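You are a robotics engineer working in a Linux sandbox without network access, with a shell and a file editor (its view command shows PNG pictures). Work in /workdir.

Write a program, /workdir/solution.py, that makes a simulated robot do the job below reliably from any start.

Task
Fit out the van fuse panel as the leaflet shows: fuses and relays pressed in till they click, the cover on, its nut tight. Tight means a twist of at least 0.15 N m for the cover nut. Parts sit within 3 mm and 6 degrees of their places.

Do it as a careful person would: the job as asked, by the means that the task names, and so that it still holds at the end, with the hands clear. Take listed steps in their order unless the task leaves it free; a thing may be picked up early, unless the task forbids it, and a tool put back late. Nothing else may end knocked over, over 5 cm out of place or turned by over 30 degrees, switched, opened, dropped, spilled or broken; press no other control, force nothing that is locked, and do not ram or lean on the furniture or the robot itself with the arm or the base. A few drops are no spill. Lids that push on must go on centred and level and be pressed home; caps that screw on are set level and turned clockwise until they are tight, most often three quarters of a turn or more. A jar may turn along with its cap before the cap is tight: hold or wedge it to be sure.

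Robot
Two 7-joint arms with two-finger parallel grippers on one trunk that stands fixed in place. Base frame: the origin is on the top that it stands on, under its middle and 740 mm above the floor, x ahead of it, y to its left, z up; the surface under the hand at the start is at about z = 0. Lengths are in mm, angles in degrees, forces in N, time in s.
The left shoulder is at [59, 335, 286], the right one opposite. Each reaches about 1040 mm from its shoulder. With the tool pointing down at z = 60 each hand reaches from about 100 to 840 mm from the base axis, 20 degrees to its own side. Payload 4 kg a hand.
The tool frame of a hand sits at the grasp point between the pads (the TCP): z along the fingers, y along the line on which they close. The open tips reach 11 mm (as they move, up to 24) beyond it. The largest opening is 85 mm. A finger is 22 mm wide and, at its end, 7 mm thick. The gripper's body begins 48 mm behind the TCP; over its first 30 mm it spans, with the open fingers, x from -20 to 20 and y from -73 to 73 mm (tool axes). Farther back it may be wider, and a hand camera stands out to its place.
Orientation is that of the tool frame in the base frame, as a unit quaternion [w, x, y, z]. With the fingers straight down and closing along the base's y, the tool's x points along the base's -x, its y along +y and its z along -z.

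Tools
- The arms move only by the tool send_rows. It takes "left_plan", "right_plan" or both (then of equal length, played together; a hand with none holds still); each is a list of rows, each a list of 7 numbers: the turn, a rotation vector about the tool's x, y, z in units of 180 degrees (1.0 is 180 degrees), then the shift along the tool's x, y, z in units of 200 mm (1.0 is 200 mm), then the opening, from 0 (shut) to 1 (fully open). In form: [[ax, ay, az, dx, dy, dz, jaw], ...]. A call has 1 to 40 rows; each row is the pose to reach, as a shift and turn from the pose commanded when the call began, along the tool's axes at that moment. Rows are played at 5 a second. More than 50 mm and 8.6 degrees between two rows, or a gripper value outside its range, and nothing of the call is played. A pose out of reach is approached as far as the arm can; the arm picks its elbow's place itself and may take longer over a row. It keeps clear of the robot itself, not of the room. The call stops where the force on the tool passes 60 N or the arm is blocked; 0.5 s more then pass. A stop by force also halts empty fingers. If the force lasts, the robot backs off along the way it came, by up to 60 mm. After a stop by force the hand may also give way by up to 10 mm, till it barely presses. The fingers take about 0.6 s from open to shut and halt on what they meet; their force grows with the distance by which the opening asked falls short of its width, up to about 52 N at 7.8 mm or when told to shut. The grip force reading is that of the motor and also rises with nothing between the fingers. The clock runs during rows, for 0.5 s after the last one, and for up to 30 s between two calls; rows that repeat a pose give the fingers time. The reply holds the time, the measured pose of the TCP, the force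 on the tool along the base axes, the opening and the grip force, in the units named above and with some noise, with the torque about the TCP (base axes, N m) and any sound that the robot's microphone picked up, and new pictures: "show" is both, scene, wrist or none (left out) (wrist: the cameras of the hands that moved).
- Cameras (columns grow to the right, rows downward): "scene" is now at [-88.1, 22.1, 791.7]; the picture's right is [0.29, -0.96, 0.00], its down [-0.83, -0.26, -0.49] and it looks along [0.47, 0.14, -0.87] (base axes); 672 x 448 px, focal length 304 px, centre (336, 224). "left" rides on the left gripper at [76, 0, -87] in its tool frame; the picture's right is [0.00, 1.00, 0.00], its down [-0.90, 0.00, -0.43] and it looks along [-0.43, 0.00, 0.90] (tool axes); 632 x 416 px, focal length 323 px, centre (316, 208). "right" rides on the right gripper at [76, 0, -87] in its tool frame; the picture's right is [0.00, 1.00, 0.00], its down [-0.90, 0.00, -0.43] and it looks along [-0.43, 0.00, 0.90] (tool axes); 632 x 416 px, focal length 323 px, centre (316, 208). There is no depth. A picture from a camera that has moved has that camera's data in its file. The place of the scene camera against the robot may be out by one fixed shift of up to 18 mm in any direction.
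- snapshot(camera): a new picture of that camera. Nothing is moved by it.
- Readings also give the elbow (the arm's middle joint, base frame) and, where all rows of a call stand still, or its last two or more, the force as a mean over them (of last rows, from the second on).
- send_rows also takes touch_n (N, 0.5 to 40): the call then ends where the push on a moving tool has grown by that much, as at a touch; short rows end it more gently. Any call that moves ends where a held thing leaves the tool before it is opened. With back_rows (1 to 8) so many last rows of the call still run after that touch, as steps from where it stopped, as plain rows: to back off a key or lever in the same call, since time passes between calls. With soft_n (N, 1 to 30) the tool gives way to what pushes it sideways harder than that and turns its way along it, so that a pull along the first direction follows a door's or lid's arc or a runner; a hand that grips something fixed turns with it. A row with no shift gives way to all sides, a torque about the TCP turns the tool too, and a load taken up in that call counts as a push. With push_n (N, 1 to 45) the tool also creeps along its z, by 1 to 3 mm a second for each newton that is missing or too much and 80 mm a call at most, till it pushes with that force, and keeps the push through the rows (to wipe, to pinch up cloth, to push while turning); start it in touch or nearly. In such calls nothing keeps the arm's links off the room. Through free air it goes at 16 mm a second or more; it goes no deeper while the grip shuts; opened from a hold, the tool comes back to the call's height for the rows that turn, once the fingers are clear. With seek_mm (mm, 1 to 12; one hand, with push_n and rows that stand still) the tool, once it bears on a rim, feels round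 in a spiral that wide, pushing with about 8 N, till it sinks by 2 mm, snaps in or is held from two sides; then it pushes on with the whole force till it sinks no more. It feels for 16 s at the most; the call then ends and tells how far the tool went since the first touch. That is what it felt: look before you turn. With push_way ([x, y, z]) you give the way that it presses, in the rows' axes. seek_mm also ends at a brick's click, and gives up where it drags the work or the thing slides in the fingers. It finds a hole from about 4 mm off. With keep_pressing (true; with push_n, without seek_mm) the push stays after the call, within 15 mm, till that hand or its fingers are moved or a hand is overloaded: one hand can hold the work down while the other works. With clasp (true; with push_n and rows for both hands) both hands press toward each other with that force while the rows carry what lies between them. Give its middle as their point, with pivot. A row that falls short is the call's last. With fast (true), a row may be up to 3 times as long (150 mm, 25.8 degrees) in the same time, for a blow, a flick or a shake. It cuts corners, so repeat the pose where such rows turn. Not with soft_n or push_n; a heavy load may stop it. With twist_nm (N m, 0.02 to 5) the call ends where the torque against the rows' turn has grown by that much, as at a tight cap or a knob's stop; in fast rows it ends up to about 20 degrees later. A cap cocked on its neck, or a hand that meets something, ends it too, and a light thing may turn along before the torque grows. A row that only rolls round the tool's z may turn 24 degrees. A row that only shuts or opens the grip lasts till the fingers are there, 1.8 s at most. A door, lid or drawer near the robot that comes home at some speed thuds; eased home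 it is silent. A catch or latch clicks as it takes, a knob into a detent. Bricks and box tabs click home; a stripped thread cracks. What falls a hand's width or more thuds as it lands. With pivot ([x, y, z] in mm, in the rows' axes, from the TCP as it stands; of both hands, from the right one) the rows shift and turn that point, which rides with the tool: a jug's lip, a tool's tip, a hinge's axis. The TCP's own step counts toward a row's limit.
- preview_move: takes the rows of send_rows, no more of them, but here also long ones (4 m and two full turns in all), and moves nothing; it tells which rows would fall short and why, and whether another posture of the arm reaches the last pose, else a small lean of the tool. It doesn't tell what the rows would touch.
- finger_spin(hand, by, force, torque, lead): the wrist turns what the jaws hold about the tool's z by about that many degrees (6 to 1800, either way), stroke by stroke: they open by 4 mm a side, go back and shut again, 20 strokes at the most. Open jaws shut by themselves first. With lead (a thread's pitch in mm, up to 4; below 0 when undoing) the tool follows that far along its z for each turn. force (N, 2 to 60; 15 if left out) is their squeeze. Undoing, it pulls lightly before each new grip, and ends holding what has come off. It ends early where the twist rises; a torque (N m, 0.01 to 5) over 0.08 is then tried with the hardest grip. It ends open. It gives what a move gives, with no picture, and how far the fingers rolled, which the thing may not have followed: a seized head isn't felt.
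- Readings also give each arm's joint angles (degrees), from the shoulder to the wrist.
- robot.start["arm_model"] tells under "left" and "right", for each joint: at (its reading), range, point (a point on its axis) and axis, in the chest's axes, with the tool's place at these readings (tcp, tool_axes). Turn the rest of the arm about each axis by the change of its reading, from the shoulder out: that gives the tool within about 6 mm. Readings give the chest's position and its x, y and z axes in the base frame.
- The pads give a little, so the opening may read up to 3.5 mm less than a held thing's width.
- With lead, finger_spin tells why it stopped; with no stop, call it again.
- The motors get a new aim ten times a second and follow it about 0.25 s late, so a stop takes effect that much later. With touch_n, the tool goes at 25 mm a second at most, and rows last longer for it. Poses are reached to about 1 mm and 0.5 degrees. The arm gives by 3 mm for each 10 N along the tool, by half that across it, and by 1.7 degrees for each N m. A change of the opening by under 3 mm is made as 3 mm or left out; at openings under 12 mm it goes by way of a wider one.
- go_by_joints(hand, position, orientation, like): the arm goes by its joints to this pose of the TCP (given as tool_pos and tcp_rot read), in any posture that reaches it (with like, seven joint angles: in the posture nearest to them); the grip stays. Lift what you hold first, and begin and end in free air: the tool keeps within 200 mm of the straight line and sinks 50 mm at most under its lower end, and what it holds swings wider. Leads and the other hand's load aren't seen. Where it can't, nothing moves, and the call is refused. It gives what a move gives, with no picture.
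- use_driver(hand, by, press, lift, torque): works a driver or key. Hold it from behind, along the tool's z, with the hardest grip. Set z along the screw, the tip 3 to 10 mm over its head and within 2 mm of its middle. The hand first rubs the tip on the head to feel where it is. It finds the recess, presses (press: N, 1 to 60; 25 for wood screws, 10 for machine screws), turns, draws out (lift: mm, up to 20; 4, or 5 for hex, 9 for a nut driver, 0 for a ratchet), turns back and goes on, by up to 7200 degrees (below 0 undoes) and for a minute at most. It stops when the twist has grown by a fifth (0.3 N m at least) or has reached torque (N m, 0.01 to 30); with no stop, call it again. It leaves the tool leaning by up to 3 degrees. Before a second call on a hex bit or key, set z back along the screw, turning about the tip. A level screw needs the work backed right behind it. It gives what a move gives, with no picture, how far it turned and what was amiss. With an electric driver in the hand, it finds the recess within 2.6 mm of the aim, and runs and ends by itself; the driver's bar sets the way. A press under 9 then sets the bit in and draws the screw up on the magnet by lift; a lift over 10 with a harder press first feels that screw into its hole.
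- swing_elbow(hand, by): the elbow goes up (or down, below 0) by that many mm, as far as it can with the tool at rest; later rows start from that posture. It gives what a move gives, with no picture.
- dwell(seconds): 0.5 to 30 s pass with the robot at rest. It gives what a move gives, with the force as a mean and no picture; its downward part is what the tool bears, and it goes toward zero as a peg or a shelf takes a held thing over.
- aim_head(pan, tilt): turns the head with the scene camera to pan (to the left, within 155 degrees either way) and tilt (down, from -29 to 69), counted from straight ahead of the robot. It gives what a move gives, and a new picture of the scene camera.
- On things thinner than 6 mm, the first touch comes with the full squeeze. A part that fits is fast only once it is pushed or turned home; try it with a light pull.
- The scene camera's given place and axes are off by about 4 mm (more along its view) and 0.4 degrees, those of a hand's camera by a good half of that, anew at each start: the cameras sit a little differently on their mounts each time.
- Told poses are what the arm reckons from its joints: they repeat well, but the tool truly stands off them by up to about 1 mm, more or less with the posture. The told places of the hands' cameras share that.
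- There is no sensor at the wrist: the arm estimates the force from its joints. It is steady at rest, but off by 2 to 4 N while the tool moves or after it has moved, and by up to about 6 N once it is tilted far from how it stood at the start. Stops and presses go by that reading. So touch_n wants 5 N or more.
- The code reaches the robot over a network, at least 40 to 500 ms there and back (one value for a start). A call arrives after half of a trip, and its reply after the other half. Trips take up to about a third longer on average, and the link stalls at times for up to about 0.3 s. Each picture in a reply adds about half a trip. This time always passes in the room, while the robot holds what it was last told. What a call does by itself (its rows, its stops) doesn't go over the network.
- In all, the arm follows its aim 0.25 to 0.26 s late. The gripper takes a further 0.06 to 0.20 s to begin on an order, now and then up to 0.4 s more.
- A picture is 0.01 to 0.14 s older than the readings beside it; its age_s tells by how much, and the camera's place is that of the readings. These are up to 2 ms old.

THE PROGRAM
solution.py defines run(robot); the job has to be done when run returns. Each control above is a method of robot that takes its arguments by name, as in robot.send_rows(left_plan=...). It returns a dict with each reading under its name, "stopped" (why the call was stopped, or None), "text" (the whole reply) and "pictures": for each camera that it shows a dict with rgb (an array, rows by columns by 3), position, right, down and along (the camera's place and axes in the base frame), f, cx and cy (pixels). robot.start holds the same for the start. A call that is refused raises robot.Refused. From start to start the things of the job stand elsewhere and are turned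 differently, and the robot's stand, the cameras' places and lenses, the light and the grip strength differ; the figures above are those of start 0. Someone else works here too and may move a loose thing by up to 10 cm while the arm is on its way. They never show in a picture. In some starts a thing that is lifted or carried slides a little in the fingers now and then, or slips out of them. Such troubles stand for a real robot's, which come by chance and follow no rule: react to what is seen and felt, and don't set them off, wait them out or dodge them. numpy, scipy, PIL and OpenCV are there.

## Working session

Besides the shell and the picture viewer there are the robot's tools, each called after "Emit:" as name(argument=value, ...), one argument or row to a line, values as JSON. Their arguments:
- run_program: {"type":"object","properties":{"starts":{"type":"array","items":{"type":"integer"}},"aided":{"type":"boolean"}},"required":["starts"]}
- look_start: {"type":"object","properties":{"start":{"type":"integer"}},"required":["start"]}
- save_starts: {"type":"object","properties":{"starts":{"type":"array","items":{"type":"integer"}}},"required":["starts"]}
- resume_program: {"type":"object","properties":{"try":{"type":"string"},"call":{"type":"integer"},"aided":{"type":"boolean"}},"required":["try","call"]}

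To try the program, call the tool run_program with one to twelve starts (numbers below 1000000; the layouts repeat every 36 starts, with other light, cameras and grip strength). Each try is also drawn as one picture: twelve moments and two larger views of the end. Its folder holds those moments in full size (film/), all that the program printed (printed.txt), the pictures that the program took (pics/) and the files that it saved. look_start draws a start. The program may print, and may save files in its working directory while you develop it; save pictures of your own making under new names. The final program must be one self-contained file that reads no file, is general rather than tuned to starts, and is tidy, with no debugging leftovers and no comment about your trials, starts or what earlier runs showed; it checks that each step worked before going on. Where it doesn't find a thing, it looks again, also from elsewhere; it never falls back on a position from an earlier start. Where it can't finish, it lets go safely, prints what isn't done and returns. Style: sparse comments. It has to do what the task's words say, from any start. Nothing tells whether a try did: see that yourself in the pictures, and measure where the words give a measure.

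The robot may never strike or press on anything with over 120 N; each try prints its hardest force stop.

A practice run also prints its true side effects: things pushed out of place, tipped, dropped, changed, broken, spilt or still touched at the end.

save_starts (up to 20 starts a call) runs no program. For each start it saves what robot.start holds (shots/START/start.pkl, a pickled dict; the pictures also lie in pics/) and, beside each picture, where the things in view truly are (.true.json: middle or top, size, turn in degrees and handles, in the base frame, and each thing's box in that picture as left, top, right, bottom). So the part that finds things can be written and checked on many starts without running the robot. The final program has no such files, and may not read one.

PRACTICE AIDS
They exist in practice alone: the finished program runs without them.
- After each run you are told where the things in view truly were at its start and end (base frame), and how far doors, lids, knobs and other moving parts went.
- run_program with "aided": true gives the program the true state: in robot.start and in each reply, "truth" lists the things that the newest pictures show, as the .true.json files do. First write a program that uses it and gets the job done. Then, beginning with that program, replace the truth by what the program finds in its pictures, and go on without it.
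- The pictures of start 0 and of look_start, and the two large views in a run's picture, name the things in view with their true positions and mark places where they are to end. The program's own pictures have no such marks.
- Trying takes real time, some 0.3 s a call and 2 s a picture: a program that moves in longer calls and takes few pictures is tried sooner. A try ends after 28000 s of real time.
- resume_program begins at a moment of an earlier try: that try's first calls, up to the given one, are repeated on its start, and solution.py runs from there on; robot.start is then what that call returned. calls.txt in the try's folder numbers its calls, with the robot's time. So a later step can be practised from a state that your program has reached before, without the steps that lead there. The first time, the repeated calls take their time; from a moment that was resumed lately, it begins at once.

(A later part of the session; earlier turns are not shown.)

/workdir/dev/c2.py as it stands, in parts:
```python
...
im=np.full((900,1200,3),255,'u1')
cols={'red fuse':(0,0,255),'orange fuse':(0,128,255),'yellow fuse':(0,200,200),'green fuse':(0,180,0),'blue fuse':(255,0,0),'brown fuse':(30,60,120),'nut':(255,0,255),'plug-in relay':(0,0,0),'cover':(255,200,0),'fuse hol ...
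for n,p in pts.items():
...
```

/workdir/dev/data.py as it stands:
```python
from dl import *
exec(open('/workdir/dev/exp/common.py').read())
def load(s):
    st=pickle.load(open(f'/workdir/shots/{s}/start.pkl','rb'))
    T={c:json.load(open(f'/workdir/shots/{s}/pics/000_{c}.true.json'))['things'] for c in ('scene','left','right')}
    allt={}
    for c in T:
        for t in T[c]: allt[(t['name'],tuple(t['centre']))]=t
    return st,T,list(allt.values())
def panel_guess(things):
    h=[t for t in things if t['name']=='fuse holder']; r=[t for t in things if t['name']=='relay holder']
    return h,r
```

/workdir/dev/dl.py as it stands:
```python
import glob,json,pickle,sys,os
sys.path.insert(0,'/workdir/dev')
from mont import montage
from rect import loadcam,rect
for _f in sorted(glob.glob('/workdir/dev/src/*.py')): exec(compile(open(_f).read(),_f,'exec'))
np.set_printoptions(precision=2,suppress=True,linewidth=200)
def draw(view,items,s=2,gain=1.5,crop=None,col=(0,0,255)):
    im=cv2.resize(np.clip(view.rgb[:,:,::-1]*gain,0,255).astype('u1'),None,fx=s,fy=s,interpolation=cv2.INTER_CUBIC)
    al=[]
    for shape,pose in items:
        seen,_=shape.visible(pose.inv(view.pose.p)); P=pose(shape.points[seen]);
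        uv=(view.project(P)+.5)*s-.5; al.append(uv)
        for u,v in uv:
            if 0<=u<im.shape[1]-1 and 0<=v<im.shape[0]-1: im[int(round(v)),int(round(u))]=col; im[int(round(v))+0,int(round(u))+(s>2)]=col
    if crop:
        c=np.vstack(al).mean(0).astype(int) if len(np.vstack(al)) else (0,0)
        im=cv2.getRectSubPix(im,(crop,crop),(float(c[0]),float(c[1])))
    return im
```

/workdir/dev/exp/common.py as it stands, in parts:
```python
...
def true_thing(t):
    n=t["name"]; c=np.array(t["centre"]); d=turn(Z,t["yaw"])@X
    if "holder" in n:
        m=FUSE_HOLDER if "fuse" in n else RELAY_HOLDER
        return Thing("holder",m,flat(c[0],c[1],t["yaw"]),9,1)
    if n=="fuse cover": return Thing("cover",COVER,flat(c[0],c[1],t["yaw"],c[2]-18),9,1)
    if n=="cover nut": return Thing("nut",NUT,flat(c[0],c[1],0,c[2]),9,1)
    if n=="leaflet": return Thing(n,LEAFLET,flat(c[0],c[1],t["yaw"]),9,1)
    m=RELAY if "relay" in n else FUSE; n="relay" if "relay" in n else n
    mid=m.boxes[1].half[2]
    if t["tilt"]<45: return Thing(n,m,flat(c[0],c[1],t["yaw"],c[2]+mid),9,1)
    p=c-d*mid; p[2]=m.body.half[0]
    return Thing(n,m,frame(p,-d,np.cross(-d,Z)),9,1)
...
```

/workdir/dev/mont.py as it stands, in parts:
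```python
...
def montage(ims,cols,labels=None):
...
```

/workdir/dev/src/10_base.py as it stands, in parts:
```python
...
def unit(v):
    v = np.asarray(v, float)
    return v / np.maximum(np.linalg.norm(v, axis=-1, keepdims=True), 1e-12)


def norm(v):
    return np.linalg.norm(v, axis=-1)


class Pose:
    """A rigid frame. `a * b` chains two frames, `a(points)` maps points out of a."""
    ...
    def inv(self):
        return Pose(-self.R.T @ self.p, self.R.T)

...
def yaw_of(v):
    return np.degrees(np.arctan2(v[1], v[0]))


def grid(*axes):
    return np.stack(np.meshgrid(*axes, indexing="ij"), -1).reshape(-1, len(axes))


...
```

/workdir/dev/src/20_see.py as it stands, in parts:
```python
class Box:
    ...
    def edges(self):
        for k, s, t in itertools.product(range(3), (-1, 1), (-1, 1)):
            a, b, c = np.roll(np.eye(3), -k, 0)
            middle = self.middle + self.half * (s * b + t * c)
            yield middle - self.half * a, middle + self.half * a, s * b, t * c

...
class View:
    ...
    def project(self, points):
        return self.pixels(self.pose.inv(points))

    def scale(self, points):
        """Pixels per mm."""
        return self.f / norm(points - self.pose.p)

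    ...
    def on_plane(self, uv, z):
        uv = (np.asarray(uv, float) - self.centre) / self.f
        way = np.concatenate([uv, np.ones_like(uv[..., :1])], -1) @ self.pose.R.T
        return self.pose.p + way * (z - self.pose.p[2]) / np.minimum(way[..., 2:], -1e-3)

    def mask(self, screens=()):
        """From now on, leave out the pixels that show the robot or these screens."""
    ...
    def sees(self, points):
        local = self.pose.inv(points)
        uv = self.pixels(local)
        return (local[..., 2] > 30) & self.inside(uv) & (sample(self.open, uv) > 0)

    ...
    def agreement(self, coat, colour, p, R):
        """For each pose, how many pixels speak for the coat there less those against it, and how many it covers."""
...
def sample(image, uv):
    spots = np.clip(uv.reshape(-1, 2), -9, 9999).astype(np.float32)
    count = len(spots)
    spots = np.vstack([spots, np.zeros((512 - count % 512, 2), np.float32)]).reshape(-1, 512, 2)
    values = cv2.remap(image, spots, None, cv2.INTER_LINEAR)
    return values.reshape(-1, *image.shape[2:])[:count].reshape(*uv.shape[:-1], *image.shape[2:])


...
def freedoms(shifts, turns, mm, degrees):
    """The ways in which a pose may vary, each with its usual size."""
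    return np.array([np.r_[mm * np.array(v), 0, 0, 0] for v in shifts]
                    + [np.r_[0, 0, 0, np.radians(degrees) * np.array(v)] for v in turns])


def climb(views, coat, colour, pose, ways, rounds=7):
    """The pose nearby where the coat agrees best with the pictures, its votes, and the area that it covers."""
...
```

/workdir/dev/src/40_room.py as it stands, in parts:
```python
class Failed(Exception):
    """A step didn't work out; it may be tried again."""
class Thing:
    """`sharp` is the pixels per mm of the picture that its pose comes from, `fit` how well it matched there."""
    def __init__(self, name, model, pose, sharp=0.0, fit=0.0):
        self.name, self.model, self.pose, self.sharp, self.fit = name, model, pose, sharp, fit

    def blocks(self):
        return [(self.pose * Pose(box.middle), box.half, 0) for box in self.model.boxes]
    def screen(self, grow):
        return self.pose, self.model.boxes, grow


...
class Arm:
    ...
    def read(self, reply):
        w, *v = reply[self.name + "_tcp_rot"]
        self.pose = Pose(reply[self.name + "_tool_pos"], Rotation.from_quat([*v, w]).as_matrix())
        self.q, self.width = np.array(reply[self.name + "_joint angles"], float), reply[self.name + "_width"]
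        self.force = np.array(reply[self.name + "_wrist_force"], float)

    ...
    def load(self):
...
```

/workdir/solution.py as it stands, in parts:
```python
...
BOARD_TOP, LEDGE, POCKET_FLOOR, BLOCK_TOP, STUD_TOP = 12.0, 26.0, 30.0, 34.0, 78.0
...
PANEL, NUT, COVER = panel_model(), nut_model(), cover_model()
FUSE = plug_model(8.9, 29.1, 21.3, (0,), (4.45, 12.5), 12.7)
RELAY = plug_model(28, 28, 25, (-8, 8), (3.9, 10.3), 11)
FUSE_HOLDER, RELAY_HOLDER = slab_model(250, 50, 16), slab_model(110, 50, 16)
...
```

View /workdir/view/a.png

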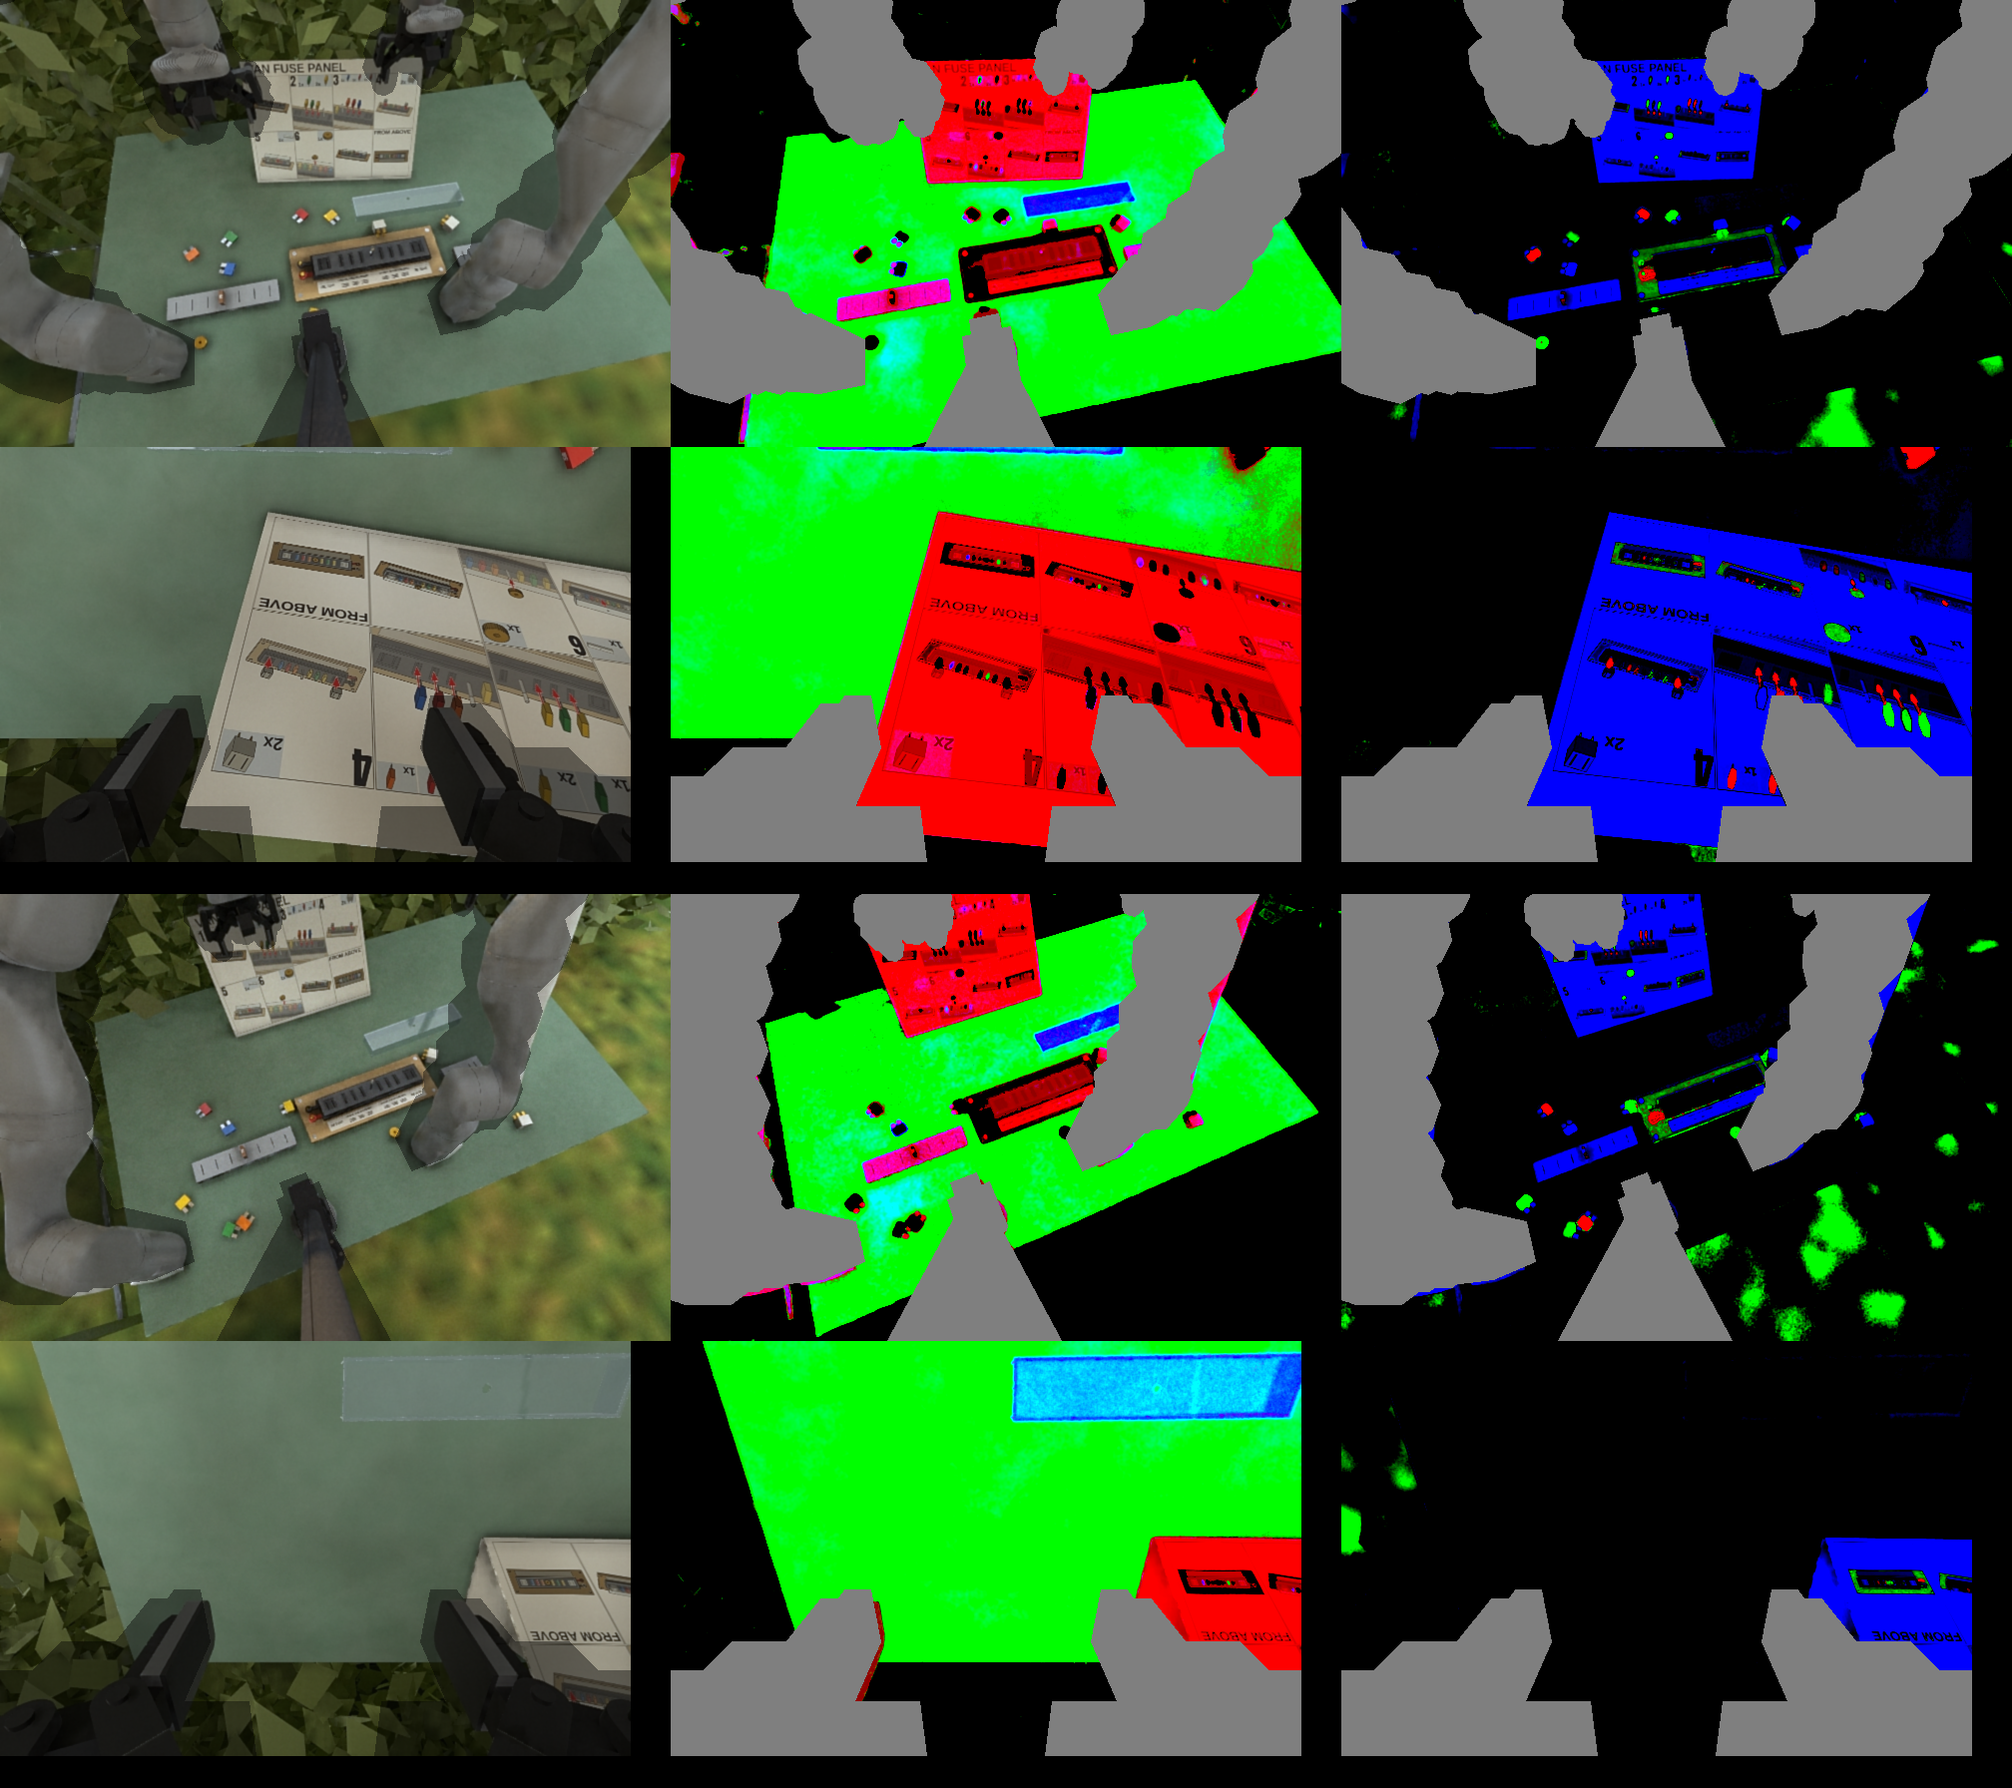

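```bash
cd /workdir/dev; cat > src/60_scene.py <<'EOF'


SMALL = {"relay": (RELAY, "grey"), "red fuse": (FUSE, "red"), "orange fuse": (FUSE, "orange"), "blue fuse": (FUSE, "blue"),
         "green fuse": (FUSE, "green"), "yellow fuse": (FUSE, "yellow"), "nut": (NUT, "yellow")}
# Model, and the paint and height at which its middle shows.
LARGE = {"panel": (PANEL, "dark", BLOCK_TOP), "leaflet": (LEAFLET, "grey", 130), "fuse holder": (FUSE_HOLDER, "light", 16),
         "relay holder": (RELAY_HOLDER, "light", 16), "cover": (COVER, "clear", 36)}
CELL = 20
CELLS = grid(np.arange(-500, 1101, CELL), np.arange(-1100, 1101, CELL), [0.0])
CELL_ROWS = len(np.unique(CELLS[:, 0]))


def on_flat(mm, degrees):
    return freedoms((X, Y), (Z,), mm, degrees)


def find_table(views):
    """The outline of the table top, as a convex polygon."""
    votes = sum(sample(view.paint("table", 1), view.project(CELLS)) * view.sees(CELLS) for view in views)
    patches, count = ndimage.label(ndimage.binary_opening(votes.reshape(CELL_ROWS, -1) > 0.5, np.ones((3, 3))))
    large = np.flatnonzero(np.bincount(patches.ravel())[1:] > 40) + 1
    if not len(large):
        raise Failed("the table top isn't seen")
    return cv2.convexHull(CELLS[np.isin(patches.ravel(), large), :2].astype(np.float32))[:, 0]


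def find_large(views, name, cells):
    model, paint, height = LARGE[name]
    spots = cells + height * Z
    votes = sum(sample(view.paint(paint, 1), view.project(spots)) * view.sees(spots) for view in views)
    seeds = cells[votes > 0.1]
    seeds = seeds[::1 + len(seeds) // 160]
    if not len(seeds):
        return None
    turns = np.array(model.rests[0])
    p, R = np.repeat(seeds, len(turns), 0), np.tile(turns, (len(seeds), 1, 1))
    seeing = [view for view in views if view.sees(seeds + height * Z).any()]

    def share(view):
        return 1 / view.scale(seeds.mean(0)) ** 2

    votes = sum(view.agreement(model.coat, None, p, R)[0] * share(view) for view in seeing)
    fits = []
    for _ in range(3):
        best = votes.argmax()
        fits.append(climb(seeing, model.coat, None, Pose(p[best], R[best]), on_flat(25, 6)))
        votes[(norm(p - p[best]) < 60) & (R[:, :, 0] @ R[best, :, 0] > 0)] = -np.inf
    pose, votes, area = max(fits, key=lambda fit: fit[1])
    pose, votes, area = climb(seeing, model.coat, None, pose, on_flat(8, 2))
    sharp = max(view.scale(pose.p) * view.sees(pose(model.coat.points)).mean() for view in seeing)
    return Thing(name, model, pose, sharp, votes / max(area, 1))


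def find_resting(view, name, uv, floor):
    """The best pose for a small part that shows at uv and rests at the floor's height, and its votes."""
    model, colour = SMALL[name]
    starts = []
    for turns, odds in zip(model.rests, (1, 0.9, 0.85, 0.85)):
        heights = model.corners @ turns[0][2]
        z = floor - heights.min()
        spots = [view.on_plane(uv, z + rise) * (1, 1, 0) + z * Z for rise in (0, heights.max())]
        p, R = np.repeat(spots, len(turns), 0), np.tile(turns, (2, 1, 1))
        votes = view.agreement(model.coat, colour, p, R)[0] * odds
        for _ in range(2 if odds == 1 else 1):
            best = votes.argmax()
            starts.append((votes[best], odds, Pose(p[best], R[best])))
            votes[np.einsum("nij,ij->n", R, R[best]) > 2.3] = -np.inf
    least = 0.7 * max(start[0] for start in starts)
    fits = [(*climb([view], model.coat, colour, pose, on_flat(3, 9), 6), odds)
            for votes, odds, pose in starts if votes >= least or odds == 1]
    pose, votes, area, odds = max(fits, key=lambda fit: fit[1] * fit[3])
    whole = view.sees(pose(model.coat.points)).mean()
    return Thing(name, model, pose, view.scale(pose.p) * whole ** 2, votes / max(area, 1)), votes * odds


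class Scene(Driver):
    """Finds the things and keeps track of them."""

    def __init__(self, robot):
        super().__init__(robot)
        self.table, self.cells = None, None

    def named(self, name):
        return [thing for thing in self.things if thing.name == name and not thing.fitted]

    def inset(self, points):
        """How far inside the table's edge the points are."""
        inward = unit((np.roll(self.table, -1, 0) - self.table)[:, ::-1] * (-1, 1))
        return ((np.asarray(points)[..., None, :2] - self.table) * inward).sum(-1).min(-1)

    def chart(self, views):
        """Find the table and the large things afresh."""
        for view in views:
            view.mask()
        self.table = find_table(views)
        self.cells = CELLS[self.inset(CELLS) > 0]
        screens = []
        for name in LARGE:
            found = find_large(views, name, self.cells)
            if found and found.fit > 0.3:
                self.things = [thing for thing in self.things if thing.name != name] + [found]
                screens.append(found.screen(6))
                for view in views:
                    view.mask(screens)

    def spot(self, view, screens):
        """The small parts that a picture shows."""
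        found = []
        view.mask(screens)
        for paint in ("light", "red", "orange", "blue", "green", "yellow"):
            names = [name for name, (_, colour) in SMALL.items() if colour == paint.replace("light", "grey")]
            _, _, stats, middles = cv2.connectedComponentsWithStats(np.uint8(view.paint(paint) > 0))
            for pixels, uv in zip(stats[1:, 4], middles[1:]):
                point = view.on_plane(uv, 10)
                area = pixels / view.scale(point) ** 2
                if not (200 if paint == "light" else 90) < area < 2200 or pixels < 10 or self.inset(point) < -10:
                    continue
                thing, votes = max((find_resting(view, name, uv, 0) for name in names), key=lambda fit: fit[1])
                if thing.fit > 0.3 and thing.sharp > 0.08:
                    found.append(thing)
                    if thing.model is RELAY:
                        view.mask(screens + [thing.screen(1) for thing in found])
        return found
EOF
python3 - <<'EOF'
p='/workdir/dev/src/40_room.py'; s=open(p).read()
s=s.replace('''self.sharp, self.fit = name, model, pose, sharp, fit
''','''self.sharp, self.fit = name, model, pose, sharp, fit
        self.fitted = False
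''')
open(p,'w').write(s)
p='/workdir/dev/exp/common.py'; s=open(p).read()
s=s.replace('Thing("holder",m','Thing(n,m')
open(p,'w').write(s)
EOF
cat >> data.py <<'EOF'
class Rob:
    class Refused(Exception): pass
def setup(s,cls=None):
    S,T,A=load(s); r=Rob(); r.start=S; D=(cls or Scene)(r)
    V=[D.view(S['pictures'][c],a) for c,a in zip(('scene','left','right'),[None]+D.arms)]
    return D,V,[true_thing(t) for t in A]
def yawerr(a,b,sym): return (yaw_of(a)-yaw_of(b)+sym/2)%sym-sym/2
EOF
cat > c5.py <<'EOF'
from data import *
import time
P={}
for s in eval(sys.argv[1]):
    D,V,T=setup(s); t=time.time(); D.chart(V); t=time.time()-t
    out=f'{s} {t:.1f}s area {cv2.contourArea(D.table)/1e6:.2f}'
    for n in LARGE:
        f=D.named(n); g=[x for x in T if x.name==n]
        if not f: out+=f' | {n} MISSING'; continue
        f=f[0]; out+=f' | {n[:5]} {f.fit:.2f}'
        if g: out+=f' d{norm(f.pose.p-g[0].pose.p):.0f} a{yawerr(f.pose.R[:,0],g[0].pose.R[:,0],180):.0f}'
        elif n=='panel': out+=f' {f.pose.p[:2].round()} {yaw_of(f.pose.R[:,0]):.0f}'; P[s]=f.pose
        else: out+=f' ?{f.pose.p[:2].round()}'
    h=[x for x in T if x.name=='fuse holder']
    if h and s in P: out+=f' rel {P[s].inv(h[0].pose.p)[:2].round()}'
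    print(out)
EOF
python3 c5.py 'range(36)'
```

```text
0 1.3s area 0.99 | panel 0.82 [317. 257.] -134 | leafl 0.74 d25 a-2 | fuse  0.63 d4 a0 | relay 0.86 d15 a-1 | cover 0.66 d4 a1 rel [-344.  -29.]
1 1.0s area 1.04 | panel 0.79 [ 198. -149.] -90 | leafl 0.79 d15 a2 | fuse  0.78 d14 a-0 | relay 0.68 d159 a16 | cover 0.71 d8 a1 rel [-349.  -41.]
2 1.0s area 0.94 | panel 0.77 [320. 258.] -134 | leafl 0.59 d108 a-4 | fuse  0.61 d4 a0 | relay 0.88 d21 a-0 | cover 0.73 d10 a-7 rel [-341.  -26.]
3 1.1s area 1.06 | panel 0.87 [184. -44.] -90 | leafl 0.73 d26 a-1 | fuse  0.68 d7 a-1 | relay 0.76 d9 a-0 | cover 0.79 d3 a-1 rel [-344.  -22.]
4 1.0s area 0.84 | panel 0.92 [319. 253.] -134 | leafl 0.55 d104 a1 | fuse  0.62 d9 a-1 | relay 0.87 d8 a0 | cover 0.66 d10 a1 rel [-346.  -29.]
5 1.0s area 0.93 | panel 0.89 [297.  54.] -179 | leafl 0.77 d18 a0 | fuse  0.61 d2 a-1 | relay 0.89 ?[40. 80.] | cover 0.75 d8 a0 rel [-354.  -31.]
6 1.2s area 1.03 | panel 0.80 [ 248. -182.] -90 | leafl 0.73 d31 a-2 | fuse  0.68 d17 a-1 | relay 0.59 ?[ 221. -445.] | cover 0.86 d5 a-1 rel [-332.  -39.]
7 0.8s area 0.91 | panel 0.86 [303.  49.] -177 | leafl 0.81 d6 a-1 | fuse  0.62 d2 a-1 | relay 0.86 ?[38. 76.] | cover 0.79 d13 a5 rel [-349.  -22.]
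8 1.0s area 1.05 | panel 0.87 [ 194. -136.] -89 | leafl 0.77 d26 a1 | fuse  0.74 ?[162. 203.] | relay 0.80 d668 a-74 | cover 0.80 d3 a-1
9 1.1s area 1.02 | panel 0.90 [321. 257.] -135 | leafl 0.75 d24 a5 | fuse  0.70 d2 a0 | relay 0.91 d11 a1 | cover 0.79 d6 a0 rel [-341.  -34.]
10 1.0s area 1.07 | panel 0.86 [ 240. -152.] -90 | leafl 0.73 d23 a-6 | fuse  0.77 d2 a-0 | relay 0.50 d21 a-87 | cover 0.90 d0 a-0 rel [-352.  -29.]
11 1.1s area 1.05 | panel 0.84 [ 249. -245.] -90 | leafl 0.77 d19 a2 | fuse  0.71 ?[224. 114.] | relay 0.64 ?[597.  40.] | cover 0.75 d7 a1
12 1.1s area 0.87 | panel 0.93 [317. 257.] -134 | leafl 0.73 d30 a-5 | fuse  0.60 d3 a0 | relay 0.90 d16 a0 | cover 0.75 d2 a0 rel [-344.  -26.]
13 1.1s area 0.90 | panel 0.93 [312. 244.] -134 | leafl 0.80 d26 a1 | fuse  0.69 d7 a0 | relay 0.87 d7 a-0 | cover 0.83 d4 a0 rel [-357.  -31.]
14 1.1s area 0.93 | panel 0.81 [315. 252.] -133 | leafl 0.71 d30 a6 | fuse  0.62 d6 a-1 | relay 0.87 d16 a1 | cover 0.77 d1 a0 rel [-349.  -23.]
15 1.1s area 0.90 | panel 0.85 [317. 257.] -134 | leafl 0.75 d19 a-0 | fuse  0.66 d5 a-0 | relay 0.87 ?[ 98. 100.] | cover 0.78 d4 a0 rel [-344.  -27.]
16 1.1s area 1.04 | panel 0.86 [ 185. -129.] -90 | leafl 0.77 d43 a2 | fuse  0.80 ?[635. 122.] | relay 0.87 ?[155. 144.] | cover 0.84 d5 a-2
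17 1.0s area 1.03 | panel 0.81 [ 254. -202.] -90 | leafl 0.79 d13 a1 | fuse  0.69 ?[225. 140.] | relay 0.36 d177 a-89 | cover 0.81 d5 a2
18 1.0s area 1.01 | panel 0.50 [ 245. -197.] -89 | leafl 0.68 d31 a-3 | fuse  0.75 ?[192. 146.] | relay 0.68 ?[ 24. 367.] | cover 0.75 d3 a-1
19 1.0s area 1.04 | panel 0.80 [ 233. -188.] -90 | leafl 0.72 d31 a-1 | fuse  0.69 ?[204. 155.] | relay 0.65 d120 a89 | cover 0.86 d1 a-1
20 1.0s area 1.03 | panel 0.87 [ 250. -206.] -90 | leafl 0.76 d12 a0 | fuse  0.71 ?[218. 135.] | relay holder MISSING | cover 0.83 d6 a1
21 1.0s area 0.97 | panel 0.87 [321. 260.] -133 | leafl 0.79 d15 a1 | fuse  0.61 d1 a0 | relay 0.86 d10 a-0 | cover 0.85 d2 a2 rel [-340.  -22.]
22 1.0s area 1.02 | panel 0.83 [ 176. -252.] -89 | leafl 0.79 d18 a-4 | fuse  0.74 ?[141.  84.] | relay 0.46 ?[  58. -555.] | cover 0.70 d12 a-2
23 1.0s area 1.05 | panel 0.78 [ 244. -207.] -90 | leafl 0.76 d18 a-2 | fuse  0.73 ?[200. 148.] | relay 0.33 d131 a39 | cover 0.82 d2 a0
24 1.1s area 1.00 | panel 0.89 [251. 321.] -134 | leafl 0.81 d10 a2 | fuse  0.76 d4 a-0 | relay 0.88 ?[ 48. 157.] | cover 0.70 d10 a1 rel [-346.  -33.]
25 1.1s area 1.01 | panel 0.92 [321. 253.] -134 | leafl 0.71 d30 a-6 | fuse  0.68 d5 a-0 | relay 0.82 d7 a0 | cover 0.81 d1 a-0 rel [-344.  -35.]
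26 1.1s area 1.03 | panel 0.77 [ 212. -233.] -90 | leafl 0.76 d26 a-2 | fuse  0.68 ?[180. 113.] | relay 0.90 ?[ 570. -521.] | cover 0.81 d5 a-1
27 1.2s area 0.90 | panel 0.87 [321. 256.] -134 | leafl 0.55 d114 a-30 | fuse  0.68 d2 a0 | relay 0.88 d13 a-0 | cover 0.76 d6 a3 rel [-342.  -30.]
28 1.1s area 1.01 | panel 0.83 [ 195. -238.] -89 | leafl 0.77 d15 a0 | fuse  0.71 ?[163.  99.] | relay 0.98 ?[ 529. -394.] | cover 0.80 d6 a0
29 0.9s area 1.05 | panel 0.86 [191. 154.] -90 | leafl 0.77 d8 a-1 | fuse  0.55 d542 a6 | relay holder MISSING | cover 0.78 d4 a0 rel [-346.  -32.]
30 1.0s area 1.06 | panel 0.82 [ 249. -134.] -90 | leafl 0.83 d11 a-0 | fuse  0.67 ?[215. 217.] | relay 0.81 d70 a3 | cover 0.80 d6 a0
31 1.0s area 1.06 | panel 0.85 [ 232. -253.] -89 | leafl 0.77 d36 a1 | fuse  0.74 ?[199.  91.] | relay 0.91 d407 a36 | cover 0.86 d2 a-0
32 0.9s area 0.80 | panel 0.93 [292.  62.] 179 | leafl 0.75 ?[109.  49.] | fuse  0.61 ?[651.  89.] | relay 0.70 ?[ 287. -240.] | cover 0.56 d4 a-1
33 1.0s area 1.02 | panel 0.93 [323. 258.] -134 | leafl 0.72 d28 a-6 | fuse  0.65 d8 a0 | relay 0.91 d13 a0 | cover 0.85 d3 a-0 rel [-340.  -32.]
34 1.0s area 1.06 | panel 0.82 [ 205. -259.] -89 | leafl 0.77 d10 a-0 | fuse  0.71 ?[172.  86.] | relay 0.77 ?[ 257. -310.] | cover 0.74 d1 a-0
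35 0.8s area 0.98 | panel 0.84 [ 188. -205.] -88 | leafl 0.77 d32 a-4 | fuse  0.68 ?[153. 132.] | relay 0.80 ?[435. 122.] | cover 0.92 d3 a1
```

```bash
cd /workdir/dev; cat >> data.py <<'EOF'
def boxes(im,v,things,col,s=1):
    for t in things:
        bs=t.model.boxes
        if t.model is LEAFLET: segs=[(np.array((x,y,0.)),np.array((x,0,265.))) for x in(-210,210) for y in(-96,96)]+[(np.array((-210,y,z)),np.array((210,y,z))) for y,z in((96,0.),(-96,0.),(0,265.))]
        else: segs=[e[:2] for b in (bs if t.model in(FUSE,RELAY) else [t.model.body]) for e in b.edges()]
        for a,b in segs:
            P=t.pose(np.array([a,b]))
            if v.pose.inv(P)[:,2].min()<20: continue
            uv=((v.project(P)+.5)*s-.5)*16
            cv2.line(im,*[tuple(int(c) for c in np.clip(u,-99999,99999)) for u in uv],col,1,cv2.LINE_AA,4)
    return im
def pic(v,s=1): return cv2.resize(np.clip(v.colour[:,:,::-1]*110,0,255).astype('u1'),None,fx=s,fy=s,interpolation=cv2.INTER_CUBIC)
EOF
cat > c6.py <<'EOF'
from data import *
ims=[]
for s in eval(sys.argv[1]):
    D,V,T=setup(s); D.chart(V)
    for v in V:
        im=pic(v); boxes(im,v,[t for t in T if t.name=='leaflet'],(0,255,0)); boxes(im,v,D.things,(0,0,255)); ims.append(im)
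cv2.imwrite('/workdir/view/a.png',montage(ims,3))
EOF
python3 c6.py 2,27,32,16
```

```text
(no output)
```

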